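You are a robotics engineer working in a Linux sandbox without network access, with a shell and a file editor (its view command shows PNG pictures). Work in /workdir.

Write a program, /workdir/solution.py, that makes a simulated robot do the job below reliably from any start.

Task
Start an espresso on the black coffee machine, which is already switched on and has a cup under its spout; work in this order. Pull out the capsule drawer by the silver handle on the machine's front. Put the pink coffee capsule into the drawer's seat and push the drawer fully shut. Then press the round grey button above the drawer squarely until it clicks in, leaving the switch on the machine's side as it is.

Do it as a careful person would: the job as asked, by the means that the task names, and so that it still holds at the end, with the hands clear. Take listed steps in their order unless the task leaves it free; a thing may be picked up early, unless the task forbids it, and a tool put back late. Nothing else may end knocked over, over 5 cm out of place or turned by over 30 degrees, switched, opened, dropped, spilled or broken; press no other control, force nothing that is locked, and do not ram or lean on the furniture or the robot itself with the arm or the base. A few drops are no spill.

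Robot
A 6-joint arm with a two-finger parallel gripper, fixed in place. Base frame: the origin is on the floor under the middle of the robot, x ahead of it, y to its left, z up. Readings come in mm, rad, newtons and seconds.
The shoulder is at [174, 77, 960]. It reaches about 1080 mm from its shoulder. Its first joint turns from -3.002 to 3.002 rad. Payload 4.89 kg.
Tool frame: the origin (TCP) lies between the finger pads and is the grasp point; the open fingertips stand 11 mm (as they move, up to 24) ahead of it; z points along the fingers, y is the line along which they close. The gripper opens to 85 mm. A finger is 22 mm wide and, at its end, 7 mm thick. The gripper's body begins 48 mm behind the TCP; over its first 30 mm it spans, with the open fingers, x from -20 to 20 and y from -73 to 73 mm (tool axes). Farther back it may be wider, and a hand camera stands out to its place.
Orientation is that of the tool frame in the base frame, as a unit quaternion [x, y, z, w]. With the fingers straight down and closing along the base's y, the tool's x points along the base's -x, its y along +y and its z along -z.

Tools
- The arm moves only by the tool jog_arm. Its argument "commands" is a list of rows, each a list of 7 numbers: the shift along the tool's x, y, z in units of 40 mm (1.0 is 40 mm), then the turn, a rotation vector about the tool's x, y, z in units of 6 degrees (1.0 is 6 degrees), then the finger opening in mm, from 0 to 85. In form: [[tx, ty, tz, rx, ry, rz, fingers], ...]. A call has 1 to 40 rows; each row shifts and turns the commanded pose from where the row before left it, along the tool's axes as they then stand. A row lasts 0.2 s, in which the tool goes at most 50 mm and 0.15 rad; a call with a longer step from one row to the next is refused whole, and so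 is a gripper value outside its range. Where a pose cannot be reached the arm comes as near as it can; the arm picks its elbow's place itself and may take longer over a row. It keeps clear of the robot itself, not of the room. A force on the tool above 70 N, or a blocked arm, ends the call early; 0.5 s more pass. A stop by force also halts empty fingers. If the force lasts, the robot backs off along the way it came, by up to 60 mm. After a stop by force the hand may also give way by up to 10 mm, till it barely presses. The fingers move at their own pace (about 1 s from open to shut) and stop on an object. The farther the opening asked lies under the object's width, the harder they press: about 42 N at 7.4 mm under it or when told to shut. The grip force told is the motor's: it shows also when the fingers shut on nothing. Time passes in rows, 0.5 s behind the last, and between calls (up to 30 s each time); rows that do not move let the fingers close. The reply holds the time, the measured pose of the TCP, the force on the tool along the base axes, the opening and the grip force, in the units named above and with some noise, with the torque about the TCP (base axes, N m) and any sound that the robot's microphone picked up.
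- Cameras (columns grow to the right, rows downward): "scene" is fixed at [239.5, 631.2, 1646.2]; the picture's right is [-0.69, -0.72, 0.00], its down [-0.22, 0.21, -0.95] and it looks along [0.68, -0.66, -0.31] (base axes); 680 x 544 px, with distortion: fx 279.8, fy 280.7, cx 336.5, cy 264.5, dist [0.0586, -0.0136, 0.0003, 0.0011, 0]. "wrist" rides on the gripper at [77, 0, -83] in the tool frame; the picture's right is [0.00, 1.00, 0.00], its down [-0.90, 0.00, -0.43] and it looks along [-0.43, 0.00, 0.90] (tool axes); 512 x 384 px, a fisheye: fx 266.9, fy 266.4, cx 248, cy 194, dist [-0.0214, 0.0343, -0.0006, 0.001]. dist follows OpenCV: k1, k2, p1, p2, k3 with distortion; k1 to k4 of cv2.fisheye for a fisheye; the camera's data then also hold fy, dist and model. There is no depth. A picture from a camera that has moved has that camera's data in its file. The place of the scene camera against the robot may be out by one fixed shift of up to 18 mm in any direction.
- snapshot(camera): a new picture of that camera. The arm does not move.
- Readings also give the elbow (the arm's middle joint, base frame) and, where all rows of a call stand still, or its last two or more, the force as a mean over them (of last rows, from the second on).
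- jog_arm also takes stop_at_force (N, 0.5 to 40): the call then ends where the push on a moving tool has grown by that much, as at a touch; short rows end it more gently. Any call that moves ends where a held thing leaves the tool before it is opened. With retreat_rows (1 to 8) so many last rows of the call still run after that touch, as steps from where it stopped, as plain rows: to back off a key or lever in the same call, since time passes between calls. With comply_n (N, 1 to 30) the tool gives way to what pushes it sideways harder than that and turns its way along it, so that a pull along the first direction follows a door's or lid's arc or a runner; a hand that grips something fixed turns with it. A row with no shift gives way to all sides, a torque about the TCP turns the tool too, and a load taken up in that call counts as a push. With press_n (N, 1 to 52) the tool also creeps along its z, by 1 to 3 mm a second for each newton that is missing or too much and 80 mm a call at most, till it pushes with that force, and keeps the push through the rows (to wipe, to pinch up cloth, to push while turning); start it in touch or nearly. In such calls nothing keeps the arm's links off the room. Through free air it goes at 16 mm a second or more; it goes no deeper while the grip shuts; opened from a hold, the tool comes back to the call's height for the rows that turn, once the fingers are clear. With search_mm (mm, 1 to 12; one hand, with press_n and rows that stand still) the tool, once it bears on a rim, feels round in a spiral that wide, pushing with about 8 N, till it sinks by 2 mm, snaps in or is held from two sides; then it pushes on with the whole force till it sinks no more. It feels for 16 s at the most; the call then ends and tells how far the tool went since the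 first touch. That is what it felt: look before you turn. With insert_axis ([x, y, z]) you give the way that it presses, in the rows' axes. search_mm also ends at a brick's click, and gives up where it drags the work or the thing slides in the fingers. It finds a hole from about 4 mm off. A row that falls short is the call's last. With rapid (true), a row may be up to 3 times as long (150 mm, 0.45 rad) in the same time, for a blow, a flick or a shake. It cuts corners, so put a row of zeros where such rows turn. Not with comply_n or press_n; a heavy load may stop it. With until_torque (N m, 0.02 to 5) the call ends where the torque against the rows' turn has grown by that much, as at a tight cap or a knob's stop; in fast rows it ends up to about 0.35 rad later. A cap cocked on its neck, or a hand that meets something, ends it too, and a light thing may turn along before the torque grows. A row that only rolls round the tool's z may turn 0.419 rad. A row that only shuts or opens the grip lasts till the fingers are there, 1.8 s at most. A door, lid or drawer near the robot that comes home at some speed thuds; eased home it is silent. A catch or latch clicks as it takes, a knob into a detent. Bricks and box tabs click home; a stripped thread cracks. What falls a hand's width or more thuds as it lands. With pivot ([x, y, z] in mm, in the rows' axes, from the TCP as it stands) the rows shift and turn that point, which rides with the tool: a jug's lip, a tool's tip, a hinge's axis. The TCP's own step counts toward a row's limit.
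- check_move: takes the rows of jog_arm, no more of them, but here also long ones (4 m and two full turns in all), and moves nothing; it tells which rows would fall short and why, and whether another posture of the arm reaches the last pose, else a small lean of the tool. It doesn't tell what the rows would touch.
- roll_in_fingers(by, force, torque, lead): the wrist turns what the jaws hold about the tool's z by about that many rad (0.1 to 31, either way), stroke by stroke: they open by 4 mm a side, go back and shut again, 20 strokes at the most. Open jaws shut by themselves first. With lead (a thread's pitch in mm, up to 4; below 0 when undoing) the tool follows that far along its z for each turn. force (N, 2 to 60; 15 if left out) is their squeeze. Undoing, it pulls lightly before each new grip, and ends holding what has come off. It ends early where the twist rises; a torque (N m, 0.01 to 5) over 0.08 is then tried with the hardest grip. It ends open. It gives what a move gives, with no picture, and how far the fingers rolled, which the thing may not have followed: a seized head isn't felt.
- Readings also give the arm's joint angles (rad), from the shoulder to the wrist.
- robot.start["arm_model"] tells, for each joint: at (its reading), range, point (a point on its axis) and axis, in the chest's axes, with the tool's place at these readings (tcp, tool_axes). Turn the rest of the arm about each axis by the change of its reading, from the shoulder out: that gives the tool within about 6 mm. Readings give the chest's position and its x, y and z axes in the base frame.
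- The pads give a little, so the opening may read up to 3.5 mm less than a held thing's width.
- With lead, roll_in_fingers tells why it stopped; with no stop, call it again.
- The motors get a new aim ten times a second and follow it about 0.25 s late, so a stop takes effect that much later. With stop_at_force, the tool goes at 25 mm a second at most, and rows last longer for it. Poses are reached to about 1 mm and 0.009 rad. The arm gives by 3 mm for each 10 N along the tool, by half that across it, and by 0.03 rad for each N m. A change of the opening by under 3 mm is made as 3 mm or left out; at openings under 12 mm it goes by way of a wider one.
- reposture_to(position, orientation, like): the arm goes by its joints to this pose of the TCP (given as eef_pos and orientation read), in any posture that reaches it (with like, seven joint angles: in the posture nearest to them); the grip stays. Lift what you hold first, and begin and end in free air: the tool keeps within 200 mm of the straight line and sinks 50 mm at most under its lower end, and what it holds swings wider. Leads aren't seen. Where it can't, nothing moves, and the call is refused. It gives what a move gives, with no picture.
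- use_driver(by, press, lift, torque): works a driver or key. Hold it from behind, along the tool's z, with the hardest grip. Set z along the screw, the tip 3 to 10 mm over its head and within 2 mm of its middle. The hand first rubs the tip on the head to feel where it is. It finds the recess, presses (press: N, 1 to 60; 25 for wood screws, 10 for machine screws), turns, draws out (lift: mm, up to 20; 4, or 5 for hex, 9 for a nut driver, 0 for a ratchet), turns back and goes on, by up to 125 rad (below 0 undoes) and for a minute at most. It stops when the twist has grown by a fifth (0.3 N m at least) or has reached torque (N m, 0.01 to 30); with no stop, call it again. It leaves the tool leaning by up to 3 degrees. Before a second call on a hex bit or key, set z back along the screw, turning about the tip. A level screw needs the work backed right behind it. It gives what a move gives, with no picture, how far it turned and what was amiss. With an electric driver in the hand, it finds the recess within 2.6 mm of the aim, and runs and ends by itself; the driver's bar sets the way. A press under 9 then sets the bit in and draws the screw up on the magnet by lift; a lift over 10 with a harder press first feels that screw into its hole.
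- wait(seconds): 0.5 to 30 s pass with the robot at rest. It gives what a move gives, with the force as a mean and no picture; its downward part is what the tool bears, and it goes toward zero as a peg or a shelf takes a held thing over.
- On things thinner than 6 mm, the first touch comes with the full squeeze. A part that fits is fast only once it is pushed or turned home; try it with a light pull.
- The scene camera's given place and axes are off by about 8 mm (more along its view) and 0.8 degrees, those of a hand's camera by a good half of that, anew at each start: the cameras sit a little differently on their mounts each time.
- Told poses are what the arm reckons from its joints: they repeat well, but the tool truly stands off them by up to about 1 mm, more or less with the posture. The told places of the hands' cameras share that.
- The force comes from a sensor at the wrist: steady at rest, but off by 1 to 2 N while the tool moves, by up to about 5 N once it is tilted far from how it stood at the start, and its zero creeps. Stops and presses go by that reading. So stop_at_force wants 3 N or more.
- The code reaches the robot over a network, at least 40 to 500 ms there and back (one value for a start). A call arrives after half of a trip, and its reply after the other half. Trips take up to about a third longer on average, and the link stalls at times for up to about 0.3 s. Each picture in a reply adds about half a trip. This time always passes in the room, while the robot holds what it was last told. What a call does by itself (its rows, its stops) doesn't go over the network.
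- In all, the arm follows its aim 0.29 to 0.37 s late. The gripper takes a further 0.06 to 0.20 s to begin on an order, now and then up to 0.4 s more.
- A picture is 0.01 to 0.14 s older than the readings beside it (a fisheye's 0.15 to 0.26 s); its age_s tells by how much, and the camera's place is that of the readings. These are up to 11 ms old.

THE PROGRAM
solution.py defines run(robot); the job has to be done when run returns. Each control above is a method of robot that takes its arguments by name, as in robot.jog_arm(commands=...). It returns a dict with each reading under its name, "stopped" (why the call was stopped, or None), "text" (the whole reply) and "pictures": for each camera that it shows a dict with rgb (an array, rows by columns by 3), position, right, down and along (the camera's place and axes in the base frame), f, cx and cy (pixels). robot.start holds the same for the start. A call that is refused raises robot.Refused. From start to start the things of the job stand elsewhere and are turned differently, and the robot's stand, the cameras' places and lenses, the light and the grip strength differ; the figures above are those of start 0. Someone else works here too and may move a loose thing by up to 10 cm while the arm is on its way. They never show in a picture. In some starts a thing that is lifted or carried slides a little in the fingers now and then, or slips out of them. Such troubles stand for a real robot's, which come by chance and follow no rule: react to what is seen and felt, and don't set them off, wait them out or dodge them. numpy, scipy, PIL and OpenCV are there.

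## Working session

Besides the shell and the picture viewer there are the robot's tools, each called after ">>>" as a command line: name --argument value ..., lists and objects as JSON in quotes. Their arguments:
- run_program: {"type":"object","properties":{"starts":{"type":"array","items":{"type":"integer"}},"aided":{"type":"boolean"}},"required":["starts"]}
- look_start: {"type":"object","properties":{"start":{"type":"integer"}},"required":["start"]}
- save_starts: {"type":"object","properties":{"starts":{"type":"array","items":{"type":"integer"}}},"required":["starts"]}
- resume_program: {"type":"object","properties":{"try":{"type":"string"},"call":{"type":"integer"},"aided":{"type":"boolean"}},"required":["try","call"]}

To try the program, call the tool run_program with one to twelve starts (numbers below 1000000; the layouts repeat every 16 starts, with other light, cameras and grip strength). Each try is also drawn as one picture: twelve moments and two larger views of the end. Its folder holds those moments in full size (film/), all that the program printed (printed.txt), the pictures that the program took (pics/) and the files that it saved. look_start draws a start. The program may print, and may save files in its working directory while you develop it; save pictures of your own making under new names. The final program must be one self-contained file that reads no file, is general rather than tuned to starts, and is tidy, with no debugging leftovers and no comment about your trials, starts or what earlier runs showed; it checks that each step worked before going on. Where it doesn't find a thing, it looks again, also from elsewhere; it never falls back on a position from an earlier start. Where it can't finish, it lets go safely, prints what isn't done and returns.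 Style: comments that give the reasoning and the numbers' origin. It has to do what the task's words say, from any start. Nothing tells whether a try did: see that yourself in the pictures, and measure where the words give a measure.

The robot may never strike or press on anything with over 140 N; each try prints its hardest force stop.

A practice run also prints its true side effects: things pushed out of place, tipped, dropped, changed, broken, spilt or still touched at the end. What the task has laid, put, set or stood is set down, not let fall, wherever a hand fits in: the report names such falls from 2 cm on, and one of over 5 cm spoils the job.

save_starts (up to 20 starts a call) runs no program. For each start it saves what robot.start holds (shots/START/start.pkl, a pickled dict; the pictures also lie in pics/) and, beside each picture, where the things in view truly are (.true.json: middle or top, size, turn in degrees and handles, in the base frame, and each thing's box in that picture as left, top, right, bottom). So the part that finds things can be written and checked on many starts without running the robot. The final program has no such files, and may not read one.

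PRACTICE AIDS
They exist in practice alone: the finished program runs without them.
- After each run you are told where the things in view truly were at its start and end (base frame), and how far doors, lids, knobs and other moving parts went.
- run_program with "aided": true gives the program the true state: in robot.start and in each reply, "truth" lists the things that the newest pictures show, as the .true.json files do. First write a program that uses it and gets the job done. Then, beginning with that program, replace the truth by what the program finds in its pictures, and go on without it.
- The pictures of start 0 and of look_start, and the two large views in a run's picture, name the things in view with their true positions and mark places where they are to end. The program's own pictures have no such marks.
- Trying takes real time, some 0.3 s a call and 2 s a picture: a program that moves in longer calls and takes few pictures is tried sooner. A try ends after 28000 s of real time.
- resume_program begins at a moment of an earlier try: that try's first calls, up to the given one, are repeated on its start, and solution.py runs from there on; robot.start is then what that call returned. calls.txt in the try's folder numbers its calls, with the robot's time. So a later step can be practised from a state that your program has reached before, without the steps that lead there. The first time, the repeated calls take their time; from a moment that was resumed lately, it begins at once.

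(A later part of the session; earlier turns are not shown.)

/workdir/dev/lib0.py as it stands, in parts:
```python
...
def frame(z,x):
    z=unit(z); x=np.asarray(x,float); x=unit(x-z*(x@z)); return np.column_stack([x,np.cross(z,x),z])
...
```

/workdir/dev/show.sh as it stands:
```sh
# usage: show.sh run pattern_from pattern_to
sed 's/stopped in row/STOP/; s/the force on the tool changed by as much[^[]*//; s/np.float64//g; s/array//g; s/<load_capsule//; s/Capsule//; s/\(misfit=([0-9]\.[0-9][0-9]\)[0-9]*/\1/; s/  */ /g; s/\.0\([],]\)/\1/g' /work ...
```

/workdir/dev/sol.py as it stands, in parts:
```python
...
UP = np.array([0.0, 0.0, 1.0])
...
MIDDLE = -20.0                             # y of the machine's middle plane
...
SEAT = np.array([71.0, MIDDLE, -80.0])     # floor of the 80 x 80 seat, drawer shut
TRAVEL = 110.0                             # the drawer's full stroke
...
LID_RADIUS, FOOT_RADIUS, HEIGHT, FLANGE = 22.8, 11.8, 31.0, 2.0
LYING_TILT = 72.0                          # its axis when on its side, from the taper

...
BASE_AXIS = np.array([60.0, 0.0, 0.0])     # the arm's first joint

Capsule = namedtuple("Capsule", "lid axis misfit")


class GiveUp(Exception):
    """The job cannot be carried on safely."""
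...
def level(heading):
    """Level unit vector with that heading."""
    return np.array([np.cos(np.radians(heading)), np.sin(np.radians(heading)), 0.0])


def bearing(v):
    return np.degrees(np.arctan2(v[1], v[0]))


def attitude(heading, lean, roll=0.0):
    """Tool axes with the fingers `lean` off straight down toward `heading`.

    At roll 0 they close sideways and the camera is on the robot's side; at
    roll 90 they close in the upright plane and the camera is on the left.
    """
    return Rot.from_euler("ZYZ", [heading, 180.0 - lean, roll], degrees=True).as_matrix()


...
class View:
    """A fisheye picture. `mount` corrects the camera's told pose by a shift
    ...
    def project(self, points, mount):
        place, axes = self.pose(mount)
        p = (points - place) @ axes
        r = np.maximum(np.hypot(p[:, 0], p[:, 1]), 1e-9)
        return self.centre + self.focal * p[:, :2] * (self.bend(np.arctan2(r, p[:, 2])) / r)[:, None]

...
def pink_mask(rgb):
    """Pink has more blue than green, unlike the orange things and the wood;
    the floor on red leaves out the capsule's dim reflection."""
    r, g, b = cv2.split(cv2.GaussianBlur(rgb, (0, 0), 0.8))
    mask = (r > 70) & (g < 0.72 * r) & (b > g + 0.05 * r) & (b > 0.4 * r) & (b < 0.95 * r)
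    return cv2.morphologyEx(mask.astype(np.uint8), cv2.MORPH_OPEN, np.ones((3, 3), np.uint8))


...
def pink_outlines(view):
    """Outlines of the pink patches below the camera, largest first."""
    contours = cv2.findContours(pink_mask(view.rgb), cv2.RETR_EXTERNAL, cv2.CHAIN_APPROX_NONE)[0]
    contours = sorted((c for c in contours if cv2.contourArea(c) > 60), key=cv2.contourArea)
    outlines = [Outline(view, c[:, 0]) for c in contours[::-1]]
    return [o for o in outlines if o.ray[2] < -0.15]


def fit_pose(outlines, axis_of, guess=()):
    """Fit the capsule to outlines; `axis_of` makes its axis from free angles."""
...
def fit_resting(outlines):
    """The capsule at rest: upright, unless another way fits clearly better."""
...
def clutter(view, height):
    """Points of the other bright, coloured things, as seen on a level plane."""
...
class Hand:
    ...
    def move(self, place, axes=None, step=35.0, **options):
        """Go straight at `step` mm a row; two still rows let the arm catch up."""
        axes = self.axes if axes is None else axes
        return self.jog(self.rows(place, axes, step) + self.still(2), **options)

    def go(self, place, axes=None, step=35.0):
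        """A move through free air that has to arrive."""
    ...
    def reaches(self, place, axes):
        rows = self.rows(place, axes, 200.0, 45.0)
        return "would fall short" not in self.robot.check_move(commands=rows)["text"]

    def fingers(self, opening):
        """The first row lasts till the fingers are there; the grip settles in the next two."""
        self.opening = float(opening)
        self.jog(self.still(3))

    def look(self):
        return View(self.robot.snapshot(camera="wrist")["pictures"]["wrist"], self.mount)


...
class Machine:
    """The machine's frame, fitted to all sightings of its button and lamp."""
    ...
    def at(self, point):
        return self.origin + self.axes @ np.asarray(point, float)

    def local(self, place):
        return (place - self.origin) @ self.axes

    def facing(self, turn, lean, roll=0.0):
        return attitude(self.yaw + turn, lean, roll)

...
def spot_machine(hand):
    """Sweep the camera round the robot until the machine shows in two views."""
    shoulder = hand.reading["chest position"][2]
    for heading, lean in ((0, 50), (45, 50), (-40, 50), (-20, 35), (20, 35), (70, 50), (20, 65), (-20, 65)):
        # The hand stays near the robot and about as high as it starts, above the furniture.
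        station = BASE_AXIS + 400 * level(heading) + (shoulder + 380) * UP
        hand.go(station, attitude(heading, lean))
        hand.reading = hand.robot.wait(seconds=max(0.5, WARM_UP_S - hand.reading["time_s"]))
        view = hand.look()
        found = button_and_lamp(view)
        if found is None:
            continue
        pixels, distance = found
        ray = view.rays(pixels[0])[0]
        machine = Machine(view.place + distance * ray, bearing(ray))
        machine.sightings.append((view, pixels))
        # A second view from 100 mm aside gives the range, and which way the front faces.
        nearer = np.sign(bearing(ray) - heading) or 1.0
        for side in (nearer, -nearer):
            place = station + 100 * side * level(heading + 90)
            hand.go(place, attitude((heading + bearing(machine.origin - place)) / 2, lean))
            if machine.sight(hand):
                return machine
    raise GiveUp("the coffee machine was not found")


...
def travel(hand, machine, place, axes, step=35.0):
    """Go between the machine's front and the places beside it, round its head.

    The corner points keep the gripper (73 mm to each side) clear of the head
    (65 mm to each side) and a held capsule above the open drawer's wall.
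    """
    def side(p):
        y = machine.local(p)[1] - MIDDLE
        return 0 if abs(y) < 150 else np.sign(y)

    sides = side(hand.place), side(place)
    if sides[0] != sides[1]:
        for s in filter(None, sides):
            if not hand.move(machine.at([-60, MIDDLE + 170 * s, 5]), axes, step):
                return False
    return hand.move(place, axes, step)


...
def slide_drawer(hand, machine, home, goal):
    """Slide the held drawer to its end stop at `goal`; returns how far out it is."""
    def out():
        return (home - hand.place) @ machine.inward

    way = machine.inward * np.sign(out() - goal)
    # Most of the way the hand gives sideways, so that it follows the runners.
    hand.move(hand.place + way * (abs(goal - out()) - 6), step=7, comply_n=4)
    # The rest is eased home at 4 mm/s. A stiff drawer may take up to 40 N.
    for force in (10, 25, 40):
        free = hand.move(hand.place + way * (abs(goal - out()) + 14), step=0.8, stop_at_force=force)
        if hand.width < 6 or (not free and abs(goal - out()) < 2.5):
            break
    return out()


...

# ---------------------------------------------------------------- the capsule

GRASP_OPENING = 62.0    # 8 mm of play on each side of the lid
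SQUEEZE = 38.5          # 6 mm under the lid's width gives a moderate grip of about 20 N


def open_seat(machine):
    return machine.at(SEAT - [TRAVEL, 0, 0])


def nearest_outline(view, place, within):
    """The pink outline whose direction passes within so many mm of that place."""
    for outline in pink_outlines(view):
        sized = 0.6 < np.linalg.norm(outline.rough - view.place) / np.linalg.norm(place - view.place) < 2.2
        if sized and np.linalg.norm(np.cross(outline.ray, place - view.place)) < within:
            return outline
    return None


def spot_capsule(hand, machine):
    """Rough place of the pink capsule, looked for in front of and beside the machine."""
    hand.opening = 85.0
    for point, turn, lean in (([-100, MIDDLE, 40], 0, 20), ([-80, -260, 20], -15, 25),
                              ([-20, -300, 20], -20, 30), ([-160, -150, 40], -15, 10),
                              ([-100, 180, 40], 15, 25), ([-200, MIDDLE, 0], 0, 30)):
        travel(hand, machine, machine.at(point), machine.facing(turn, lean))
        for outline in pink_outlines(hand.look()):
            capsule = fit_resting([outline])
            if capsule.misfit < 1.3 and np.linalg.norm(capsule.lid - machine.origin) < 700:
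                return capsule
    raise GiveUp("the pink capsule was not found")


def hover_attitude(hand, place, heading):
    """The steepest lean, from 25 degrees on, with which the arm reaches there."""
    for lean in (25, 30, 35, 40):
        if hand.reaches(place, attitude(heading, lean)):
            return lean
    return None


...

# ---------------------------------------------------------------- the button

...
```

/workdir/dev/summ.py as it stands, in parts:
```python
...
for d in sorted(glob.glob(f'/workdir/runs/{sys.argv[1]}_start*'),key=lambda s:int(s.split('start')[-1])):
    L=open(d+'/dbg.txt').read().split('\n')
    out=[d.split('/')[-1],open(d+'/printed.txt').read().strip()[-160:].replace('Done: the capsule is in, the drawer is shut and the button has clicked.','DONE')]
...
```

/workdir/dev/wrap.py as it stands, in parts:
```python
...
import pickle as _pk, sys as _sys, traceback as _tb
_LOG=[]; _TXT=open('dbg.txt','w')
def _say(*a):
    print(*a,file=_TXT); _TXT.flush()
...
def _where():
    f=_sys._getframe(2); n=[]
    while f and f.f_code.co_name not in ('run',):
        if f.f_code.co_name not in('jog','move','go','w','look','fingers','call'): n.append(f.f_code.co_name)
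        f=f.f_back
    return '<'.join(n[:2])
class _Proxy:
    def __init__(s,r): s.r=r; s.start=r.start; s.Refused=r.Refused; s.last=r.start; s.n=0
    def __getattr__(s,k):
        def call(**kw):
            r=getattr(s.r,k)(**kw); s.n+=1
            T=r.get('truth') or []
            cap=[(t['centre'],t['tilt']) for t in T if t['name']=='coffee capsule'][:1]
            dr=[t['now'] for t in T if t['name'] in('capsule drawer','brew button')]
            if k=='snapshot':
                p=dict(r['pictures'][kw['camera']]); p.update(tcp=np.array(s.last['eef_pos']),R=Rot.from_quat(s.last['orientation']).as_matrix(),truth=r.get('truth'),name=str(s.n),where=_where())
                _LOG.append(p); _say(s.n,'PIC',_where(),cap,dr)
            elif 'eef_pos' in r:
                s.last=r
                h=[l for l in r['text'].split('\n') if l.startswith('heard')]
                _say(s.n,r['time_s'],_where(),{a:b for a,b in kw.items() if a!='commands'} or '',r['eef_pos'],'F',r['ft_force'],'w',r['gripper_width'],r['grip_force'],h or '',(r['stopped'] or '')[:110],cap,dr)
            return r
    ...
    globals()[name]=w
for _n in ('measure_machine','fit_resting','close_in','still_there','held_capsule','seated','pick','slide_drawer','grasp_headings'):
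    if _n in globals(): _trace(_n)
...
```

```bash
cd /workdir && cp dev/sol.py dev/sol_v1.py && python3 - <<'E'
s=open('dev/sol.py').read()
a=s.index('# ---------------------------------------------------------------- the capsule')
b=s.index('# ---------------------------------------------------------------- the button')
new='''# ---------------------------------------------------------------- the capsule

PLAY = 16.0       # the fingers open that much wider than the capsule
SQUEEZE = 7.0     # asking that much under its width gives a moderate grip of about 20 N
TIP_ROOM = 28.0   # TCP over the ground: the leaning tips' corners hang 24 mm under it


def upright(capsule):
    return capsule.axis[2] > 0.8


def lying(capsule):
    return abs(capsule.axis[2]) <= 0.8


def footing(capsule):
    """The point under the capsule's middle, level with its lowest point."""
    cos, sin = capsule.axis[2], np.hypot(*capsule.axis[:2])
    middle = capsule.lid - HEIGHT / 2 * capsule.axis
    depth = max(LID_RADIUS * sin - HEIGHT / 2 * cos, FOOT_RADIUS * sin + HEIGHT / 2 * cos)
    return middle - depth * UP


def open_seat(machine):
    return machine.at(SEAT - [TRAVEL, 0, 0])


def nearest_outline(view, place, within):
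    """The pink outline whose direction passes within so many mm of that place."""
    for outline in pink_outlines(view):
        sized = 0.6 < np.linalg.norm(outline.rough - view.place) / np.linalg.norm(place - view.place) < 2.2
        if sized and np.linalg.norm(np.cross(outline.ray, place - view.place)) < within:
            return outline
    return None


def spot_capsule(hand, machine):
    """Rough place of the pink capsule's lid, looked for in front of and beside the machine."""
    hand.opening = 85.0
    for point, turn, lean in (([-100, MIDDLE, 40], 0, 20), ([-80, -260, 20], -15, 25),
                              ([-20, -300, 20], -20, 30), ([-160, -150, 40], -15, 10),
                              ([-100, 180, 40], 15, 25), ([-200, MIDDLE, 0], 0, 30)):
        travel(hand, machine, machine.at(point), machine.facing(turn, lean))
        for outline in pink_outlines(hand.look()):
            capsule = fit_resting([outline])
            if capsule.misfit < 1.3 and np.linalg.norm(capsule.lid - machine.origin) < 700:
                return capsule.lid
    raise GiveUp("the pink capsule was not found")


def steepest_lean(hand, place, heading, leans=(25, 30, 35, 40)):
    """The steepest lean with which the arm reaches there, or None. It is near
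    the end of its reach beside the machine, and leaning brings the wrist closer."""
    return next((lean for lean in leans if hand.reaches(place, attitude(heading, lean))), None)


def close_in(hand, machine, rough):
    """Hover above the capsule and measure it; follows it if it has been moved.

    Returns the capsule and the points of the things around it, or None.
    """
    for _ in range(4):
        heading = bearing(rough - BASE_AXIS)
        outlines = []
        for aside in (-45, 20):
            place = rough + 95 * UP - 30 * level(heading) + aside * level(heading + 90)
            lean = steepest_lean(hand, place, heading)
            if lean is None:
                return None
            travel(hand, machine, place, attitude(heading, lean))
            view = hand.look()
            outlines.append(nearest_outline(view, rough, 130))
        if outlines[-1] is None:
            return None
        if outlines[0] is not None:
            capsule = fit_resting(outlines)
            if capsule.misfit < 1.2 and np.linalg.norm(capsule.lid - rough) < 40:
                return capsule, clutter(view, footing(capsule)[2] + HEIGHT)
        rough = fit_resting(outlines[-1:]).lid
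    return None


def grasps(capsule, others):
    """Ways to grip the capsule, best first, as (heading, aim, width).

    The fingers' middle line goes through the aim. Good ways leave room for both
    fingers and point about straight out from the robot, where it reaches farthest.
    """
    outward, middle = bearing(capsule.lid - BASE_AXIS), capsule.lid - HEIGHT / 2 * capsule.axis
    if lying(capsule):
        # Across the flange, from the lid's side or the foot's, or end to end.
        # Only the first of these lets the hand stand it up at once.
        behind = bearing(-capsule.axis)
        ways = [(behind, capsule.lid, 2 * LID_RADIUS, 10), (behind + 180, capsule.lid, 2 * LID_RADIUS, 0),
                (behind + 90, middle, HEIGHT, 0), (behind - 90, middle, HEIGHT, 0)]
    elif upright(capsule):
        ways = [(outward + turn, capsule.lid, 2 * LID_RADIUS, 0) for turn in range(-60, 76, 15)]
    else:
        ways = [(outward + turn, middle, LID_RADIUS + FOOT_RADIUS, 0) for turn in range(-60, 76, 15)]

    def merit(way):
        heading, aim, width, bonus = way
        near = others[np.linalg.norm(others - aim, axis=1) < 90] - aim
        # A leaning finger covers 32 mm along the heading and 12 mm across it.
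        along = np.abs(near @ level(heading)) - 16
        across = np.abs(np.abs(near @ level(heading + 90)) - (width + PLAY) / 2 - 4) - 6
        room = np.hypot(np.maximum(along, 0), np.maximum(across, 0)).min(initial=10.0)
        return room + bonus - abs(wrapped(heading - outward)) / 15

    ways = [way for way in ways if abs(wrapped(way[0] - outward)) < 76]
    return [way[:3] for way in sorted(ways, key=merit, reverse=True)]


def clears_machine(machine, place, axes):
    """Whether the gripper's body keeps 10 mm off the machine's head."""
    body = np.array([[x, y, -48] for x in (-20, 20) for y in np.linspace(-73, 73, 5)])
    x, y, _ = machine.local(place + body @ axes.T).T
    return not np.any((x > -10) & (np.abs(y - MIDDLE) < 75))


def still_there(hand, capsule):
    """Whether the capsule is still seen within 8 mm of its place."""
    outline = nearest_outline(hand.look(), capsule.lid, 35)
    if outline is None:
        return False
    now = fit_pose([outline], lambda: capsule.axis)
    return now.misfit < 1.8 and np.linalg.norm(now.lid - capsule.lid) < 8


def holding(hand):
    return hand.opening + 1.5 < hand.width < 2 * LID_RADIUS + 3 and hand.reading["grip_force"] > 3


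def pick(hand, machine, capsule, others):
    """Grip the capsule and lift it. Returns the grasp, or None if it has to be looked at again."""
    ground = footing(capsule)[2]
    for heading, aim, width in grasps(capsule, others)[:5]:
        above = np.r_[aim[:2], ground + HEIGHT + 60]
        lean = steepest_lean(hand, above + 5 * UP, heading, (25, 30) if lying(capsule) else (25, 30, 35, 40))
        if lean is None:
            continue
        axes = attitude(heading, lean)
        place = aim - axes[:, 2] * max(2.0, (ground + TIP_ROOM - aim[2]) / -axes[2, 2])
        if not clears_machine(machine, place, axes):
            continue
        hand.opening = width + PLAY
        above[:2] = place[:2]
        hand.go(above, axes)
        # Someone may move it at any time: look again just before the tips
        # reach it, and once more before they close.
        hand.go(above - 20 * UP, axes, step=12)
        if not still_there(hand, capsule):
            hand.go(above)
            return None
        if not hand.move(place, axes, step=5, stop_at_force=4):
            hand.go(np.r_[hand.place[:2], above[2]], step=12)    # a finger met something
            continue
        if still_there(hand, capsule):
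            hand.fingers(width - SQUEEZE)
        if holding(hand):
            # The capsule is kept as it sits in the tool's frame.
            held = Capsule((capsule.lid - place) @ axes, capsule.axis @ axes, capsule.misfit)
            hand.move(above, step=10)
            if holding(hand):
                return Grasp(heading, lean, width, held)
        hand.fingers(width + PLAY)
        hand.go(above, step=12)
        return None
    raise GiveUp("the fingers find no room beside the capsule")


def standing_place(held, ground, axes):
    """The TCP's place with which the held capsule rests on that point of the ground."""
    return ground - footing(Capsule(axes @ held.lid, axes @ held.axis, held.misfit))


def set_down(hand, place, axes, opening):
    """Lower the capsule until it is felt to rest, let go and rise."""
    if hand.move(place + 8 * UP, axes, step=5, stop_at_force=4):
        hand.move(place - 8 * UP, axes, step=1, stop_at_force=3)
    hand.fingers(opening)
    hand.go(hand.place + 60 * UP, step=8)


def turn_over(hand, machine, capsule, grasp, home):
    """Set a fallen capsule down at `home`, one step nearer to upright.

    The hand can only lean away from the robot here. So a capsule on its lid is
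    laid on its side; one on its side is swung round till its lid faces the
    robot; and that one stands up when the hand rolls over and leans on a little.
    """
    outward = bearing(home - BASE_AXIS)
    above = home + (HEIGHT + 60) * UP
    roll = 180
    if not lying(capsule):
        heading, lean = outward + 15, 50
    elif capsule.axis @ level(grasp.heading) < -0.8:
        heading, lean = outward + 15, LYING_TILT - grasp.lean
    else:
        wanted = wrapped(grasp.heading - outward) + wrapped(outward - bearing(-capsule.axis))
        headings = [outward + np.clip(wanted, -most, most) for most in (60, 45, 30, 0)]
        lean, roll = grasp.lean, 0
        heading = next((h for h in headings if hand.reaches(above, attitude(h, lean))), outward)
    # The roll goes by way of 90 degrees, as the wrist can turn over only that way round.
    halfway, axes = attitude(heading, min(lean, 30), roll / 2), attitude(heading, lean, roll)
    travel(hand, machine, above, attitude(heading, min(lean, 30)), step=20)
    if holding(hand) and hand.move(above, halfway) and hand.move(above, axes):
        set_down(hand, standing_place(grasp.held, home, axes), axes, grasp.width + PLAY)
    if roll:
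        hand.go(above, halfway)
        hand.go(above, attitude(heading, 30))


def set_in_seat(hand, machine, grasp, home):
    """Carry the upright capsule over and stand it in the middle of the seat."""
    seat, axes = open_seat(machine), machine.facing(0, grasp.lean)
    # The drawer's wall is 40 mm high; the capsule's foot passes 14 mm above it.
    above = seat + (40 + 14 + HEIGHT) * UP
    travel(hand, machine, above, axes, step=20)
    if not holding(hand):
        return
    if np.linalg.norm(hand.place - above) > 5:
        travel(hand, machine, home + (HEIGHT + 60) * UP, axes, step=20)
        set_down(hand, standing_place(grasp.held, home, axes), axes, grasp.width + PLAY)
        raise GiveUp("the way to the drawer is blocked")
    # It may have slid in the fingers, or swung about the line along which they close.
    held, outline = grasp.held, nearest_outline(hand.look(), hand.place, 45)
    if outline is not None:
        seen = fit_pose([outline], lambda swing: Rot.from_rotvec(
            axes[:, 1] * swing, degrees=True).apply(UP), [0.0])
        if seen.misfit < 1.5:
            held = Capsule((seen.lid - hand.place) @ axes, seen.axis @ axes, seen.misfit)
            swing = np.degrees(np.arcsin(seen.axis @ machine.inward))
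            if abs(swing) > 10:    # less is within the fit's error, and it rights itself
                axes = machine.facing(0, np.clip(grasp.lean + swing, 10, 42))
                hand.move(above, axes)
    # Opened to 55 mm, the fingers' backs keep 5 mm from the walls.
    set_down(hand, standing_place(held, seat, axes), axes, 55)


def seated(hand, machine):
    """Whether the capsule is seen standing in the seat."""
    seat = open_seat(machine)
    outlines = []
    for y in (-25, 25):
        travel(hand, machine, seat + machine.axes @ [-5, y, 100], machine.facing(0, 15))
        outlines.append(nearest_outline(hand.look(), seat + HEIGHT * UP, 45))
    if None in outlines:
        return False
    capsule = fit_resting(outlines)
    x, y, z = (capsule.lid - seat) @ machine.axes
    return upright(capsule) and max(abs(x), abs(y)) < 22 and abs(z - HEIGHT) < 6


def load_capsule(hand, machine):
    """Each round looks afresh, as the capsule may be moved or slip at any time."""
    home = rough = None
    for _ in range(12):
        if rough is None:
            rough = spot_capsule(hand, machine)
        if np.linalg.norm(rough - open_seat(machine)) < 70 and seated(hand, machine):
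            return
        found, rough = close_in(hand, machine, rough), None
        if found is None:
            continue
        capsule, others = found
        if home is None:
            home = footing(capsule)    # where it first stood there is room to set it down
        grasp = pick(hand, machine, capsule, others)
        if grasp is None:
            rough = capsule.lid
        elif upright(capsule):
            set_in_seat(hand, machine, grasp, home)
            rough = open_seat(machine) + HEIGHT * UP
        else:
            turn_over(hand, machine, capsule, grasp, home)
            rough = home + HEIGHT * UP
    raise GiveUp("the capsule could not be put into the seat")


'''
s=s[:a]+new+s[b:]
s=s.replace('''Capsule = namedtuple("Capsule", "lid axis misfit")
''','''Capsule = namedtuple("Capsule", "lid axis misfit")
Grasp = namedtuple("Grasp", "heading lean width held")
''')
s=s.replace('''def attitude(heading''','''def wrapped(angle):
    return (angle + 180) % 360 - 180


def attitude(heading''')
s=s.replace('LYING_TILT = 72.0 ','LYING_TILT = 75.0 ')
s=s.replace('''    shoulder = hand.reading["chest position"][2]
    for heading, lean in''','''    shoulder = hand.reading["chest position"][2]
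    # The hand first swings to the front on an arc: cutting the corner would
    # fold the elbow back into the robot's body.
    offset = hand.place - BASE_AXIS
    for turn in np.arange(20, abs(bearing(offset)), 20) * -np.sign(bearing(offset)):
        hand.move(BASE_AXIS + Rot.from_euler("z", turn, degrees=True).apply(offset))
    for heading, lean in''')
s=s.replace('''        hand.go(station, attitude(heading, lean))
        hand.reading''','''        if not hand.reaches(station, attitude(heading, lean)):
            continue
        hand.go(station, attitude(heading, lean))
        hand.reading''')
s=s.replace('[-60, MIDDLE + 170 * s, 5]','[-39, MIDDLE + 160 * s, 5]')
s=s.replace('''eased home at 4 mm/s''','''eased home at 2.5 mm/s''').replace('step=0.8, stop_at_force=force','step=0.5, stop_at_force=force')
open('dev/sol.py','w').write(s)

w=open('dev/wrap.py').read()
w=w.replace("""        def call(**kw):
            r=getattr(s.r,k)(**kw); s.n+=1
""","""        def call(**kw):
            drop=False
            if k=='jog_arm' and s.drops and _where()=='travel<set_in_seat':
                rows=[list(x) for x in kw['commands']]; j=int(s.rng.integers(0,DROP_ROWS))
                s.drops-=1; drop=True; w0=rows[0][6]; rows=(rows+[[0]*6+[w0]]*9)[:j+3]
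                for x in rows[j:]: x[6]=60
                _say('DROP',j); s.r.jog_arm(commands=rows); s.n+=1; kw=dict(commands=[[0]*6+[w0]]*2)
            r=getattr(s.r,k)(**kw); s.n+=1
            if drop: r['stopped']='left (simulated)'
""")
w=w.replace("s.last=r.start; s.n=0","s.last=r.start; s.n=0; s.drops=DROPS; s.rng=np.random.default_rng(int(abs(r.start['eef_pos'][0]*r.start['eef_pos'][1])*10))")
w=w.replace("_LOG=[];","DROPS=0; DROP_ROWS=3\n_LOG=[];")
w=w.replace("'still_there','held_capsule','seated','pick','slide_drawer','grasp_headings'","'still_there','seated','pick','slide_drawer'")
w=w.replace("(t['centre'],t['tilt'])","(t['centre'],t['tilt'],t['yaw'])")
open('dev/wrap.py','w').write(w)
E
cat > dev/mk.sh <<'E'
# usage: mk.sh DROPS DROP_ROWS
cd /workdir; (cat dev/sol.py; sed "s/^DROPS=0; DROP_ROWS=3/DROPS=${1:-0}; DROP_ROWS=${2:-3}/" dev/wrap.py) > solution.py; python3 -m pyflakes dev/sol.py 2>/dev/null; python3 -c "import ast;ast.parse(open('solution.py').read())"
E
bash dev/mk.sh 1 3
```

```text
(no output)
```

```bash
cd /workdir && python3 - <<'E'
s=open('dev/sol.py').read()
s=s.replace('''    """Carry the upright capsule over and stand it in the middle of the seat."""''','''    """Carry the upright capsule over and stand it in the seat; False if it slips out."""''')
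s=s.replace('''    if not holding(hand):
        return
    if np.linalg''','''    if not holding(hand):
        return False
    if np.linalg''')
s=s.replace('''    set_down(hand, standing_place(held, seat, axes), axes, 55)
''','''    set_down(hand, standing_place(held, seat, axes), axes, 55)
    return True
''')
s=s.replace('''        elif upright(capsule):
            set_in_seat(hand, machine, grasp, home)
            rough = open_seat(machine) + HEIGHT * UP
        else:
            turn_over(hand, machine, capsule, grasp, home)
            rough = home + HEIGHT * UP
''','''        elif not upright(capsule):
            turn_over(hand, machine, capsule, grasp, home)
            rough = home + HEIGHT * UP
        elif set_in_seat(hand, machine, grasp, home):
            rough = open_seat(machine) + HEIGHT * UP
''')
open('dev/sol.py','w').write(s)
E
bash dev/mk.sh 1 3
cat > dev/ev.sh <<'E'
# events of a run: ev.sh prefix
for d in $(ls -d /workdir/runs/$1_start* | sort -t t -k3 -n); do echo "== $(basename $d): $(tail -c 110 $d/printed.txt | sed 's/Done: .*/DONE/')"; python3 - $d <<'P'
import sys,re
L=open(sys.argv[1]+'/dbg.txt').read().split('\n'); last=''
def c(s): return re.sub(r'\.0(?=[\],)])','',re.sub(r' +',' ',s.replace('array','').replace('np.float64','').replace('Capsule','')))
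for l in L:
    m=re.search(r'\[\(\[.*?\)\]',l)
    if m: last=m.group(0)
    if l.startswith('DROP'): print(' ',l)
    elif l.startswith('    close_in'): print('  seen',re.sub(r'(misfit=\(\d\.\d\d)\d*',r'\1',c(l[13:])),'true',c(last))
    elif l.startswith('    pick'): print('  pick',re.sub(r'(\.\d)\d+',r'\1',c(l[9:]).split('held')[0]))
    elif l.startswith('    seated') or l.startswith('    still_there False'): print(' ',l.strip())
    elif 'stopped in' in l and not re.search('set_down|slide_dr',l): print('  !',c(l)[:150])
    if 'thud' in l: print('  thud',l[:40])
P
done
E
```

```text
(no output)
```

>>> run_program --starts '[34,37,38,39,40,43]' --aided true

```text
start 34: the program ran to its end; ended at 357 s after 213 calls; force stops 0; side effects: none; picture: runs/016_start34/film.png
truly, at the start (base frame, mm): capsule drawer middle [797.0, -125.0, 1118.0], slid to 0.0 (shut 0.0, open 110.0); coffee capsule middle [758.0, -464.0, 1040.0], turned -76.0 degrees; brew button middle [737.0, -105.0, 1185.0], slid to -0.0 (shut 0.0, open 4.0); fitting room curtain middle [361.0, -636.0, 1135.0], its own corners [[1119.0, -622.0, 22.0], [-404.0, -707.0, 23.0], [-340.0, -635.0, 2250.0], [1065.0, -635.0, 2250.0]], 3% lying open
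truly, at the end (base frame, mm): capsule drawer middle [797.0, -125.0, 1118.0], slid to 0.0 (shut 0.0, open 110.0); coffee capsule middle [803.0, -125.0, 1120.0], turned 141.0 degrees; brew button middle [737.0, -105.0, 1185.0], slid to -0.0 (shut 0.0, open 4.0); espresso cup middle [795.0, -136.0, 1008.0], turned -90.0 degrees; coffee capsule middle [754.0, -300.0, 1040.0], turned -90.0 degrees; coffee machine switch middle [890.0, -42.0, 1070.0], turned to 70.0 degrees (shut 0.0, open 70.0); coffee capsule middle [814.0, -300.0, 1040.0], turned -90.0 degrees; roll of interfacing tape middle [624.0, 80.0, 867.0], turned -90.0 degrees; coffee capsule middle [872.0, -320.0, 1040.0], turned -90.0 degrees; pack of insoles middle [945.0, 149.0, 1209.0], turned -88.0 degrees; sugar box middle [942.0, -330.0, 1067.0], turned -100.0 degrees
truly, parts that move: capsule drawer slides from 0 (shut) to 110 (open) mm: 0 at the start, 0 to 110 on the way, 0 at the end; brew button slides from 0 (shut) to 4 (open) mm: -0 at the start, -0 to 4 on the way, -0 at the end; coffee machine switch turns from 0 (shut) to 70 (open) degrees: 70 at the start, 70 to 70 on the way, 70 at the end
Done: the capsule is in, the drawer is shut and the button has clicked.

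start 37: the program ran to its end; ended at 128 s after 90 calls; force stops 0; side effects: none; picture: runs/016_start37/film.png
truly, at the start (base frame, mm): capsule drawer middle [747.0, -75.0, 1118.0], slid to 0.0 (shut 0.0, open 110.0); coffee capsule middle [727.0, -420.0, 1040.0], turned -74.0 degrees; brew button middle [687.0, -55.0, 1185.0], slid to -0.0 (shut 0.0, open 4.0); fitting room curtain middle [311.0, -586.0, 1135.0], its own corners [[1069.0, -572.0, 22.0], [-454.0, -657.0, 23.0], [-390.0, -585.0, 2250.0], [1015.0, -585.0, 2250.0]], 3% lying open
truly, at the end (base frame, mm): capsule drawer middle [637.0, -75.0, 1118.0], slid to 110.0 (shut 0.0, open 110.0); coffee capsule middle [718.0, -457.0, 1040.0], turned -37.0 degrees; capsule seat top [644.0, -75.0, 1105.0], turned -90.0 degrees; brew button middle [687.0, -55.0, 1185.0], slid to -0.0 (shut 0.0, open 4.0); sweets box middle [892.0, -436.0, 1067.0], turned -100.0 degrees; coffee capsule middle [704.0, -250.0, 1040.0], turned -90.0 degrees; sweetener box middle [892.0, -358.0, 1073.0], turned -100.0 degrees; coffee capsule middle [764.0, -250.0, 1040.0], turned -90.0 degrees; coffee capsule middle [822.0, -270.0, 1040.0], turned -90.0 degrees; sugar box middle [892.0, -280.0, 1067.0], turned -100.0 degrees; fitting room curtain middle [311.0, -586.0, 1135.0], its own corners [[1069.0, -572.0, 22.0], [-454.0, -657.0, 23.0], [-390.0, -585.0, 2250.0], [1015.0, -585.0, 2250.0]], 3% lying open; espresso cup middle [745.0, -86.0, 1008.0], turned -90.0 degrees
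truly, parts that move: capsule drawer slides from 0 (shut) to 110 (open) mm: 0 at the start, 0 to 110 on the way, 110 at the end; brew button slides from 0 (shut) to 4 (open) mm: -0 at the start, -0 to -0 on the way, -0 at the end; coffee machine switch turns from 0 (shut) to 70 (open) degrees: 70 at the start, 70 to 70 on the way, 70 at the end
Stopped: the fingers find no room beside the capsule. Not done: put the capsule in its seat, shut the drawer, press the button.

start 38: the program ran to its end; ended at 353 s after 224 calls; force stops 0; side effects: none; picture: runs/016_start38/film.png
truly, at the start (base frame, mm): capsule drawer middle [797.0, -125.0, 1118.0], slid to 0.0 (shut 0.0, open 110.0); coffee capsule middle [772.0, -451.0, 1040.0], turned -110.0 degrees; capsule seat top [804.0, -125.0, 1105.0], turned -90.0 degrees; brew button middle [737.0, -105.0, 1185.0], slid to -0.0 (shut 0.0, open 4.0); fitting room curtain middle [361.0, -636.0, 1135.0], its own corners [[1119.0, -622.0, 22.0], [-404.0, -707.0, 23.0], [-340.0, -635.0, 2250.0], [1065.0, -635.0, 2250.0]], 3% lying open
truly, at the end (base frame, mm): capsule drawer middle [797.0, -125.0, 1118.0], slid to 0.0 (shut 0.0, open 110.0); coffee capsule middle [805.0, -125.0, 1120.0], turned -3.0 degrees; capsule seat top [804.0, -125.0, 1105.0], turned -90.0 degrees; brew button middle [737.0, -105.0, 1185.0], slid to -0.0 (shut 0.0, open 4.0); espresso cup middle [795.0, -136.0, 1008.0], turned -90.0 degrees; coffee capsule middle [751.0, -300.0, 1040.0], turned -90.0 degrees; coffee machine switch middle [890.0, -42.0, 1070.0], turned to 70.0 degrees (shut 0.0, open 70.0); coffee capsule middle [811.0, -300.0, 1040.0], turned -90.0 degrees; coffee capsule middle [856.0,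 -305.0, 1040.0], turned -96.0 degrees; roll of interfacing tape middle [624.0, 80.0, 867.0], turned -90.0 degrees; sugar box middle [947.0, -311.0, 1067.0], turned -126.0 degrees; pack of insoles middle [945.0, 149.0, 1209.0], turned -88.0 degrees
truly, parts that move: capsule drawer slides from 0 (shut) to 110 (open) mm: 0 at the start, 0 to 110 on the way, 0 at the end; brew button slides from 0 (shut) to 4 (open) mm: -0 at the start, -0 to 4 on the way, -0 at the end; coffee machine switch turns from 0 (shut) to 70 (open) degrees: 70 at the start, 70 to 70 on the way, 70 at the end
Done: the capsule is in, the drawer is shut and the button has clicked.

start 39: the program ran to its end; ended at 148 s after 94 calls; force stops 0; side effects: none; picture: runs/016_start39/film.png
truly, at the start (base frame, mm): capsule drawer middle [652.0, 546.0, 1118.0], slid to 0.0 (shut 0.0, open 110.0); coffee capsule middle [793.0, 345.0, 1040.0], turned 111.0 degrees; capsule seat top [657.0, 551.0, 1105.0], turned -45.0 degrees; brew button middle [595.0, 518.0, 1185.0], slid to -0.0 (shut 0.0, open 4.0)
truly, at the end (base frame, mm): capsule drawer middle [574.0, 468.0, 1118.0], slid to 110.0 (shut 0.0, open 110.0); coffee capsule middle [805.0, 386.0, 1042.0], turned 87.0 degrees; capsule seat top [579.0, 473.0, 1105.0], turned -45.0 degrees; brew button middle [595.0, 518.0, 1185.0], slid to -0.0 (shut 0.0, open 4.0); coffee capsule middle [774.0, 411.0, 1040.0], turned -53.0 degrees; coffee capsule middle [723.0, 370.0, 1040.0], turned -45.0 degrees; coffee capsule middle [821.0, 440.0, 1040.0], turned -46.0 degrees; sugar box middle [877.0, 482.0, 1067.0], turned -55.0 degrees; sweetener box middle [933.0, 427.0, 1073.0], turned -55.0 degrees; sweets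 box middle [988.0, 372.0, 1067.0], turned -55.0 degrees; espresso cup middle [658.0, 537.0, 1008.0], turned -45.0 degrees; coffee machine switch middle [659.0, 671.0, 1070.0], turned to 70.0 degrees (shut 0.0, open 70.0); water tank middle [802.0, 697.0, 967.0], turned -45.0 degrees; pack of shoelaces middle [909.0, 577.0, 1532.0], turned -49.0 degrees; pack of shoelaces middle [927.0, 595.0, 1532.0], turned -47.0 degrees
truly, parts that move: capsule drawer slides from 0 (shut) to 110 (open) mm: 0 at the start, 0 to 110 on the way, 110 at the end; brew button slides from 0 (shut) to 4 (open) mm: -0 at the start, -0 to -0 on the way, -0 at the end; coffee machine switch turns from 0 (shut) to 70 (open) degrees: 70 at the start, 70 to 70 on the way, 70 at the end
Stopped: the fingers find no room beside the capsule. Not done: put the capsule in its seat, shut the drawer, press the button.

start 40: the program ran to its end; ended at 344 s after 195 calls; force stops 0; side effects: none; picture: runs/016_start40/film.png
truly, at the start (base frame, mm): capsule drawer middle [847.0, -75.0, 1118.0], slid to 0.0 (shut 0.0, open 110.0); capsule seat top [854.0, -75.0, 1105.0], turned -90.0 degrees; brew button middle [787.0, -55.0, 1185.0], slid to -0.0 (shut 0.0, open 4.0)
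truly, at the end (base frame, mm): capsule drawer middle [847.0, -75.0, 1118.0], slid to 0.0 (shut 0.0, open 110.0); coffee capsule middle [854.0, -75.0, 1120.0], turned -39.0 degrees; brew button middle [787.0, -55.0, 1185.0], slid to -0.0 (shut 0.0, open 4.0); espresso cup middle [845.0, -86.0, 1008.0], turned -90.0 degrees; coffee capsule middle [797.0, -250.0, 1040.0], turned -90.0 degrees; coffee capsule middle [857.0, -250.0, 1040.0], turned -90.0 degrees; coffee machine switch middle [940.0, 8.0, 1070.0], turned to 70.0 degrees (shut 0.0, open 70.0); coffee capsule middle [914.0, -263.0, 1040.0], turned -92.0 degrees; sugar box middle [985.0, -280.0, 1067.0], turned -100.0 degrees; pack of insoles middle [995.0, 199.0, 1209.0], turned -88.0 degrees
truly, parts that move: capsule drawer slides from 0 (shut) to 110 (open) mm: 0 at the start, 0 to 110 on the way, 0 at the end; brew button slides from 0 (shut) to 4 (open) mm: -0 at the start, -0 to 4 on the way, -0 at the end; coffee machine switch turns from 0 (shut) to 70 (open) degrees: 70 at the start, 70 to 70 on the way, 70 at the end
Done: the capsule is in, the drawer is shut and the button has clicked.

start 43: the program ran to its end; ended at 386 s after 274 calls; force stops 0; side effects: sugar box was pushed out of place; picture: runs/016_start43/film.png
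truly, at the start (base frame, mm): capsule drawer middle [847.0, -175.0, 1118.0], slid to 0.0 (shut 0.0, open 110.0); coffee capsule middle [795.0, -520.0, 1040.0], turned 51.0 degrees; capsule seat top [854.0, -175.0, 1105.0], turned -90.0 degrees; brew button middle [787.0, -155.0, 1185.0], slid to -0.0 (shut 0.0, open 4.0)
truly, at the end (base frame, mm): capsule drawer middle [737.0, -175.0, 1118.0], slid to 110.0 (shut 0.0, open 110.0); coffee capsule middle [795.0, -523.0, 1042.0], turned -170.0 degrees; capsule seat top [744.0, -175.0, 1105.0], turned -90.0 degrees; brew button middle [787.0, -155.0, 1185.0], slid to -0.0 (shut 0.0, open 4.0); coffee capsule middle [782.0, -350.0, 1040.0], turned -90.0 degrees; sweets box middle [970.0, -536.0, 1067.0], turned -100.0 degrees; coffee capsule middle [842.0, -350.0, 1040.0], turned -90.0 degrees; coffee capsule middle [900.0, -370.0, 1040.0], turned -90.0 degrees; sweetener box middle [995.0, -458.0, 1073.0], turned -108.0 degrees; sugar box middle [997.0, -358.0, 1067.0], turned -140.0 degrees; espresso cup middle [845.0, -186.0, 1008.0], turned -90.0 degrees; fitting room curtain middle [411.0, -686.0, 1135.0], its own corners [[1169.0, -672.0, 22.0], [-354.0, -757.0, 23.0], [-290.0, -685.0, 2250.0], [1115.0, -685.0, 2250.0]], 3% lying open
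truly, parts that move: capsule drawer slides from 0 (shut) to 110 (open) mm: 0 at the start, 0 to 110 on the way, 110 at the end; brew button slides from 0 (shut) to 4 (open) mm: -0 at the start, -0 to -0 on the way, -0 at the end; coffee machine switch turns from 0 (shut) to 70 (open) degrees: 70 at the start, 70 to 70 on the way, 70 at the end
Stopped: the capsule could not be put into the seat. Not done: put the capsule in its seat, shut the drawer, press the button.
```

```bash
cd /workdir && bash dev/ev.sh 015
```

```text
ls: cannot access '/workdir/runs/015_start*': No such file or directory
```

```bash
cd /workdir && bash dev/ev.sh 016 | sed 's/lid=//; s/axis=//; s/misfit=//; s/Grasp//; s/stopped in row/STOP/; s/the force on the tool changed.*//' | cut -c1-135
```

```text
== 016_start34: DONE
  seen (([ 757.3, -463.4, 1056. ]), ([0., 0., 1.]), (0.52)) true [([758, -464, 1040], 0, -76)]
  still_there False
  pick None
  seen (([ 778. , -392.1, 1056.3]), ([0., 0., 1.]), (0.64)) true [([779, -393, 1040], 0, -67)]
  pick (heading=(-28.6), lean=25, width=45.6, 
  DROP 1
  seen (([ 856.8, -426.1, 1024.6]), ([-0., -0., -1.]), (0.49)) true [([858, -427, 1040], 180, -153)]
  pick (heading=(-28.1), lean=25, width=34.6, 
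  seen (([ 760.3, -463.4, 1044.3]), ([ 0.9, -0.3, 0.3]), (0.48)) true [([745, -460, 1042], 75, 84)]
  pick (heading=(343.7), lean=25, width=45.6, 
  seen (([ 770.5, -456.9, 1045.2]), ([0.9, 0.4, 0.3]), (0.67)) true [([757, -464, 1042], 75, 127)]
  still_there False
  pick None
  seen (([ 770.2, -457.2, 1044.7]), ([0.9, 0.4, 0.3]), (0.77)) true [([757, -464, 1042], 75, 127)]
  pick (heading=(-63.5), lean=25, width=31, 
  seen (([ 752. , -450.4, 1045.8]), ([-0.4, 0.9, 0.3]), (0.56)) true [([759, -465, 1042], 75, -142)]
  pick (heading=(-62.5), lean=25, width=45.6, 
  seen (([ 756.5, -462.2, 1056.3]), ([0., 0., 1.]), (0.62)) true [([757, -463, 1040], 0, 107)]
  pick (heading=(-33.5), lean=25, width=45.6, 
  seated True
== 016_start37: rs find no room beside the capsule. Not done: put the capsule in its seat, shut the drawer, press the button.
  seen (([ 725.6, -418.6, 1058.1]), ([0., 0., 1.]), (0.71)) true [([727, -420, 1040], 0, -74)]
  pick (heading=(-32.1), lean=25, width=45.6, 
  DROP 2
  seen (([ 717.5, -455.8, 1026.2]), ([-0., -0., -1.]), (0.63)) true [([718, -457, 1040], 180, -37)]
  ! 64 94.7 pick<load_capsule {'stop_at_force': 4} [713.2, -452.6, 1086.8] F [1, 1, 1.2] w 50.4 0.0 STOP 4: 
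  ! 70 101.4 pick<load_capsule {'stop_at_force': 4} [713.9, -450.7, 1082.5] F [0.2, 0.7, 0.8] w 50.4 0.0 STOP 5: 
  ! 76 108.2 pick<load_capsule {'stop_at_force': 4} [711.8, -453.6, 1089.1] F [0.3, -0.4, 1.1] w 50.4 0.4 STOP 4: 
  ! 82 115.6 pick<load_capsule {'stop_at_force': 4} [715.3, -449.9, 1080] F [0.7, 1.4, 0.6] w 50.4 0.0 STOP 6: 
  ! 88 123.5 pick<load_capsule {'stop_at_force': 4} [711.8, -455.7, 1089.2] F [1, -0.2, 1.6] w 50.4 0.0 STOP 4: 
== 016_start38: DONE
  seen (([ 771.3, -448.9, 1057.7]), ([0., 0., 1.]), (0.67)) true [([772, -451, 1040], 0, -110)]
  still_there False
  pick None
  seen (([ 801.8, -402.8, 1057.4]), ([0., 0., 1.]), (0.70)) true [([803, -405, 1040], 0, -106)]
  pick (heading=(-28.4), lean=25, width=45.6, 
  DROP 0
  seen (([ 873.2, -360. , 1025.7]), ([-0., -0., -1.]), (0.70)) true [([874, -362, 1040], 180, -17)]
  ! 86 114.1 pick<load_capsule {'stop_at_force': 4} [867.8, -357.7, 1079.8] F [-0.6, -0.9, 0.9] w 50.5 0.4 STOP 6: 
  still_there False
  pick None
  seen (([ 873. , -360. , 1025.9]), ([-0., -0., -1.]), (0.73)) true [([874, -362, 1040], 180, -17)]
  pick (heading=(-23.8), lean=25, width=34.6, 
  seen (([ 768.4, -445. , 1046.9]), ([ 0.9, -0.5, 0.3]), (0.34)) true [([755, -440, 1042], 75, -78)]
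  pick (heading=(332.1), lean=25, width=45.6, 
  seen (([ 784.4, -441.3, 1046.2]), ([0.8, 0.5, 0.3]), (0.52)) true [([771, -451, 1042], 75, -22)]
  pick (heading=(-60.9), lean=25, width=31, 
  seen (([ 765.2, -436.2, 1046.9]), ([-0.4, 0.9, 0.3]), (0.82)) true [([772, -452, 1042], 75, 67)]
  pick (heading=(-62.4), lean=25, width=45.6, 
  seen (([ 770.3, -448.2, 1057.8]), ([0., 0., 1.]), (0.63)) true [([771, -451, 1040], 0, -36)]
  pick (heading=(-32.2), lean=25, width=45.6, 
  seated True
== 016_start39: rs find no room beside the capsule. Not done: put the capsule in its seat, shut the drawer, press the button.
  seen (([ 791.7, 344.5, 1055.4]), ([0., 0., 1.]), (0.51)) true [([793, 345, 1040], 0, 111)]
  still_there False
  pick None
  seen (([ 812.8, 295. , 1055.4]), ([0., 0., 1.]), (0.99)) true [([813, 295, 1040], 0, 117)]
  pick (heading=(21.4), lean=25, width=45.6, 
  DROP 2
  seen (([ 819. , 382.9, 1044.6]), ([ 0.9, -0.2, 0.3]), (0.51)) true [([805, 386, 1042], 75, 87)]
  ! 86 131.3 pick<load_capsule {'stop_at_force': 4} [816.6, 382.8, 1076.4] F [-0.4, -0.5, 1.7] w 62.3 0.3 STOP 6: 
  ! 92 142.2 pick<load_capsule {'stop_at_force': 4} [804, 381.4, 1070.3] F [0.5, -1, 0.3] w 47.1 0.1 STOP 7: 
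== 016_start40: DONE
  seen (([ 818.4, -324.9, 1057.2]), ([0., 0., 1.]), (0.67)) true [([820, -325, 1040], 0, 156)]
  pick (heading=(-23.1), lean=25, width=45.6, 
  DROP 2
  seen (([ 898.6, -321. , 1025.1]), ([-0., -0., -1.]), (0.46)) true [([900, -321, 1040], 180, -12)]
  still_there False
  pick None
  seen (([ 898.9, -320.9, 1025. ]), ([-0., -0., -1.]), (0.44)) true [([900, -321, 1040], 180, -12)]
  pick (heading=(-65.9), lean=25, width=34.6, 
  seen (([ 821.4, -324.8, 1045.6]), ([ 1. , -0.1, 0.3]), (0.34)) true [([806, -323, 1042], 75, -87)]
  pick (heading=(352.1), lean=25, width=45.6, 
  seen (([ 830.2, -316.2, 1044.8]), ([0.8, 0.6, 0.3]), (0.62)) true [([818, -325, 1042], 75, -42)]
  pick (heading=(-53.3), lean=25, width=31, 
  seen (([ 809.8, -315.1, 1046.5]), ([-0.6, 0.8, 0.3]), (0.61)) true [([820, -327, 1042], 75, 48)]
  pick (heading=(-53.5), lean=25, width=45.6, 
  seen (([ 816.1, -324.4, 1057.5]), ([0., 0., 1.]), (0.49)) true [([818, -324, 1040], 0, -62)]
  pick (heading=(-23.2), lean=25, width=45.6, 
  seated True
== 016_start43: ule could not be put into the seat. Not done: put the capsule in its seat, shut the drawer, press the button.
  seen (([ 794.8, -518.7, 1056.4]), ([0., 0., 1.]), (0.54)) true [([795, -520, 1040], 0, 51)]
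  still_there False
  pick None
  seen (([ 845.7, -478.5, 1056.8]), ([0., 0., 1.]), (0.63)) true [([846, -480, 1040], 0, 53)]
  pick (heading=(-31.3), lean=25, width=45.6, 
  DROP 0
  seen None true [([924, -428, 1040], 180, -127)]
  seen (([ 923.2, -426.7, 1024.8]), ([-0., -0., -1.]), (0.55)) true [([924, -428, 1040], 180, -127)]
  pick (heading=(-26.3), lean=30, width=34.6, 
  seen (([ 816.4, -522.5, 1044.5]), ([ 0.9, -0.3, 0.3]), (0.56)) true [([801, -518, 1042], 75, 70)]
  pick (heading=(339.6), lean=25, width=45.6, 
  seen (([ 811.7, -516.1, 1043.1]), ([0.9, 0.2, 0.3]), (0.83)) true [([794, -520, 1042], 75, 99)]
  pick (heading=(-78.3), lean=25, width=31, 
  seen (([ 793.2, -506.3, 1044.9]), ([-0.2, 1. , 0.3]), (0.52)) true [([795, -523, 1042], 75, -170)]
  ! 170 252.5 pick<load_capsule {'stop_at_force': 4} [793.7, -503.2, 1076] F [0.5, 0.6, -0.1] w 61.6 0.0 STOP 6: 
  still_there False
  pick None
  seen (([ 793.7, -506.6, 1044.8]), ([-0.2, 0.9, 0.3]), (0.82)) true [([795, -523, 1042], 75, -170)]
  ! 187 273.4 pick<load_capsule {'stop_at_force': 4} [793.4, -503.5, 1076.3] F [1, 0.8, -0.1] w 61.6 0.0 STOP 6: 
  still_there False
  pick None
  seen (([ 794.1, -506.7, 1044.2]), ([-0.2, 0.9, 0.3]), (0.81)) true [([795, -523, 1042], 75, -170)]
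  ! 204 294.4 pick<load_capsule {'stop_at_force': 4} [794.2, -504.2, 1074.8] F [0, 0.5, 0.2] w 61.9 0.1 STOP 7: 
  still_there False
  pick None
  seen (([ 793.3, -506.6, 1045.1]), ([-0.2, 0.9, 0.3]), (0.80)) true [([795, -523, 1042], 75, -170)]
  ! 224 321.4 pick<load_capsule {'stop_at_force': 4} [793.7, -503, 1075.4] F [1.7, 0.7, 0] w 61.6 0.0 STOP 7: 
  still_there False
  pick None
  seen (([ 793.5, -506.7, 1044.7]), ([-0.2, 0.9, 0.3]), (0.75)) true [([795, -523, 1042], 75, -170)]
  ! 241 342.3 pick<load_capsule {'stop_at_force': 4} [793.4, -504.3, 1076.5] F [0.4, 0.4, 0.2] w 61.9 0.0 STOP 6: 
  still_there False
  pick None
  seen (([ 794. , -506.7, 1044.4]), ([-0.2, 0.9, 0.3]), (0.75)) true [([795, -523, 1042], 75, -170)]
  ! 267 373.4 pick<load_capsule {'stop_at_force': 4} [793.8, -503.8, 1075.7] F [0.9, 0.6, 0.1] w 61.6 0.1 STOP 6: 
  still_there False
  pick None
```

```bash
cd /workdir && for s in 34 38 40 43; do grep -B1 "still_there False" runs/016_start$s/dbg.txt | grep PIC | cut -c1-70 | head -3; done; cat dev/mont.py
```

```text
43 PIC still_there<pick [([779.0, -393.0, 1040.0], 0, -67.0)] [110.0, 
127 PIC still_there<pick [([757.0, -464.0, 1042.0], 75, 127.0)] [110.0
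42 PIC still_there<pick [([803.0, -405.0, 1040.0], 0, -106.0)] [110.0,
93 PIC still_there<pick [([874.0, -362.0, 1040.0], 180, -17.0)] [110.0
64 PIC still_there<pick [([900.0, -321.0, 1040.0], 180, -12.0)] []
40 PIC still_there<pick [([846.0, -480.0, 1040.0], 0, 53.0)] [110.0, -
175 PIC still_there<pick [([795.0, -523.0, 1042.0], 75, -170.0)] [110.
192 PIC still_there<pick [([795.0, -523.0, 1042.0], 75, -170.0)] [110.
import sys,pickle,numpy as np,cv2
run=sys.argv[1]; names=sys.argv[2].split(',') if len(sys.argv)>2 and sys.argv[2]!='all' else None
sc=float(sys.argv[3]) if len(sys.argv)>3 else 1; nc=int(sys.argv[4]) if len(sys.argv)>4 else 2
g=float(sys.argv[5]) if len(sys.argv)>5 else 0.65
L=pickle.load(open(f'/workdir/runs/{run}/log.pkl','rb'))
ims=[]
for p in L:
    if names and p['name'] not in names: continue
    im=(255*(p['rgb']/255.)**g).astype(np.uint8)
    im=cv2.resize(im,None,fx=sc,fy=sc,interpolation=cv2.INTER_CUBIC)
    cv2.putText(im,str(p['name']),(5,20),0,0.7,(0,255,0),2); ims.append(im)
while len(ims)%nc: ims.append(ims[0]*0)
a=np.vstack([np.hstack(ims[i:i+nc]) for i in range(0,len(ims),nc)])
cv2.imwrite('/workdir/pics/m.png',a[...,::-1])
```

```bash
cd /workdir && cat > dev/off.py <<'E'
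import sys,pickle,re,numpy as np,cv2,importlib.util
sys.path.insert(0,'/workdir/dev')
import sol as S
np.set_printoptions(precision=1,suppress=True,linewidth=200)
def load(run):
    L=pickle.load(open(f'/workdir/runs/{run}/log.pkl','rb'))
    l=[x for x in open(f'/workdir/runs/{run}/dbg.txt') if x.startswith('MACHINE')][0]
    n=[float(x) for x in re.findall(r'-?\d+\.?\d*',l)]
    M=S.Machine(np.array(n[:3]),n[3]); mount=np.r_[n[5:8],np.radians(n[8:11])]
    return {int(p['name']):p for p in L},M,mount
def grid(ims,nc,path='/workdir/pics/m.png'):
    while len(ims)%nc: ims.append(ims[0]*0)
    cv2.imwrite(path,np.vstack([np.hstack(ims[i:i+nc]) for i in range(0,len(ims),nc)])[...,::-1])
def show(v,g=0.7): return np.ascontiguousarray((255*(v.rgb/255.)**g).astype(np.uint8))
E
cat > dev/t1.py <<'E'
from off import *
ims=[]
for run,n in (('016_start34',127),('016_start38',93),('016_start40',64),('016_start43',175),('016_start43',32),('016_start40',34)):
    D,M,m=load(run)
    while n not in D: n+=1
    v=S.View(D[n],m); im=show(v)
    for c in cv2.findContours(S.pink_mask(v.rgb),cv2.RETR_EXTERNAL,cv2.CHAIN_APPROX_NONE)[0]: cv2.drawContours(im,[c],-1,(0,255,0),1)
    P=[[-33,y,-120] for y in np.arange(-427,-163,8)]+[[x,y,-120] for x in np.arange(-33,250,8) for y in (-427,-163)]
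    for p in v.project(np.array([M.at(p) for p in P]),m): cv2.circle(im,tuple(int(round(a)) for a in p),1,(0,255,255),-1)
    ims.append(im)
grid(ims,3)
E
cd dev && python3 t1.py
```

```text
(no output)
```

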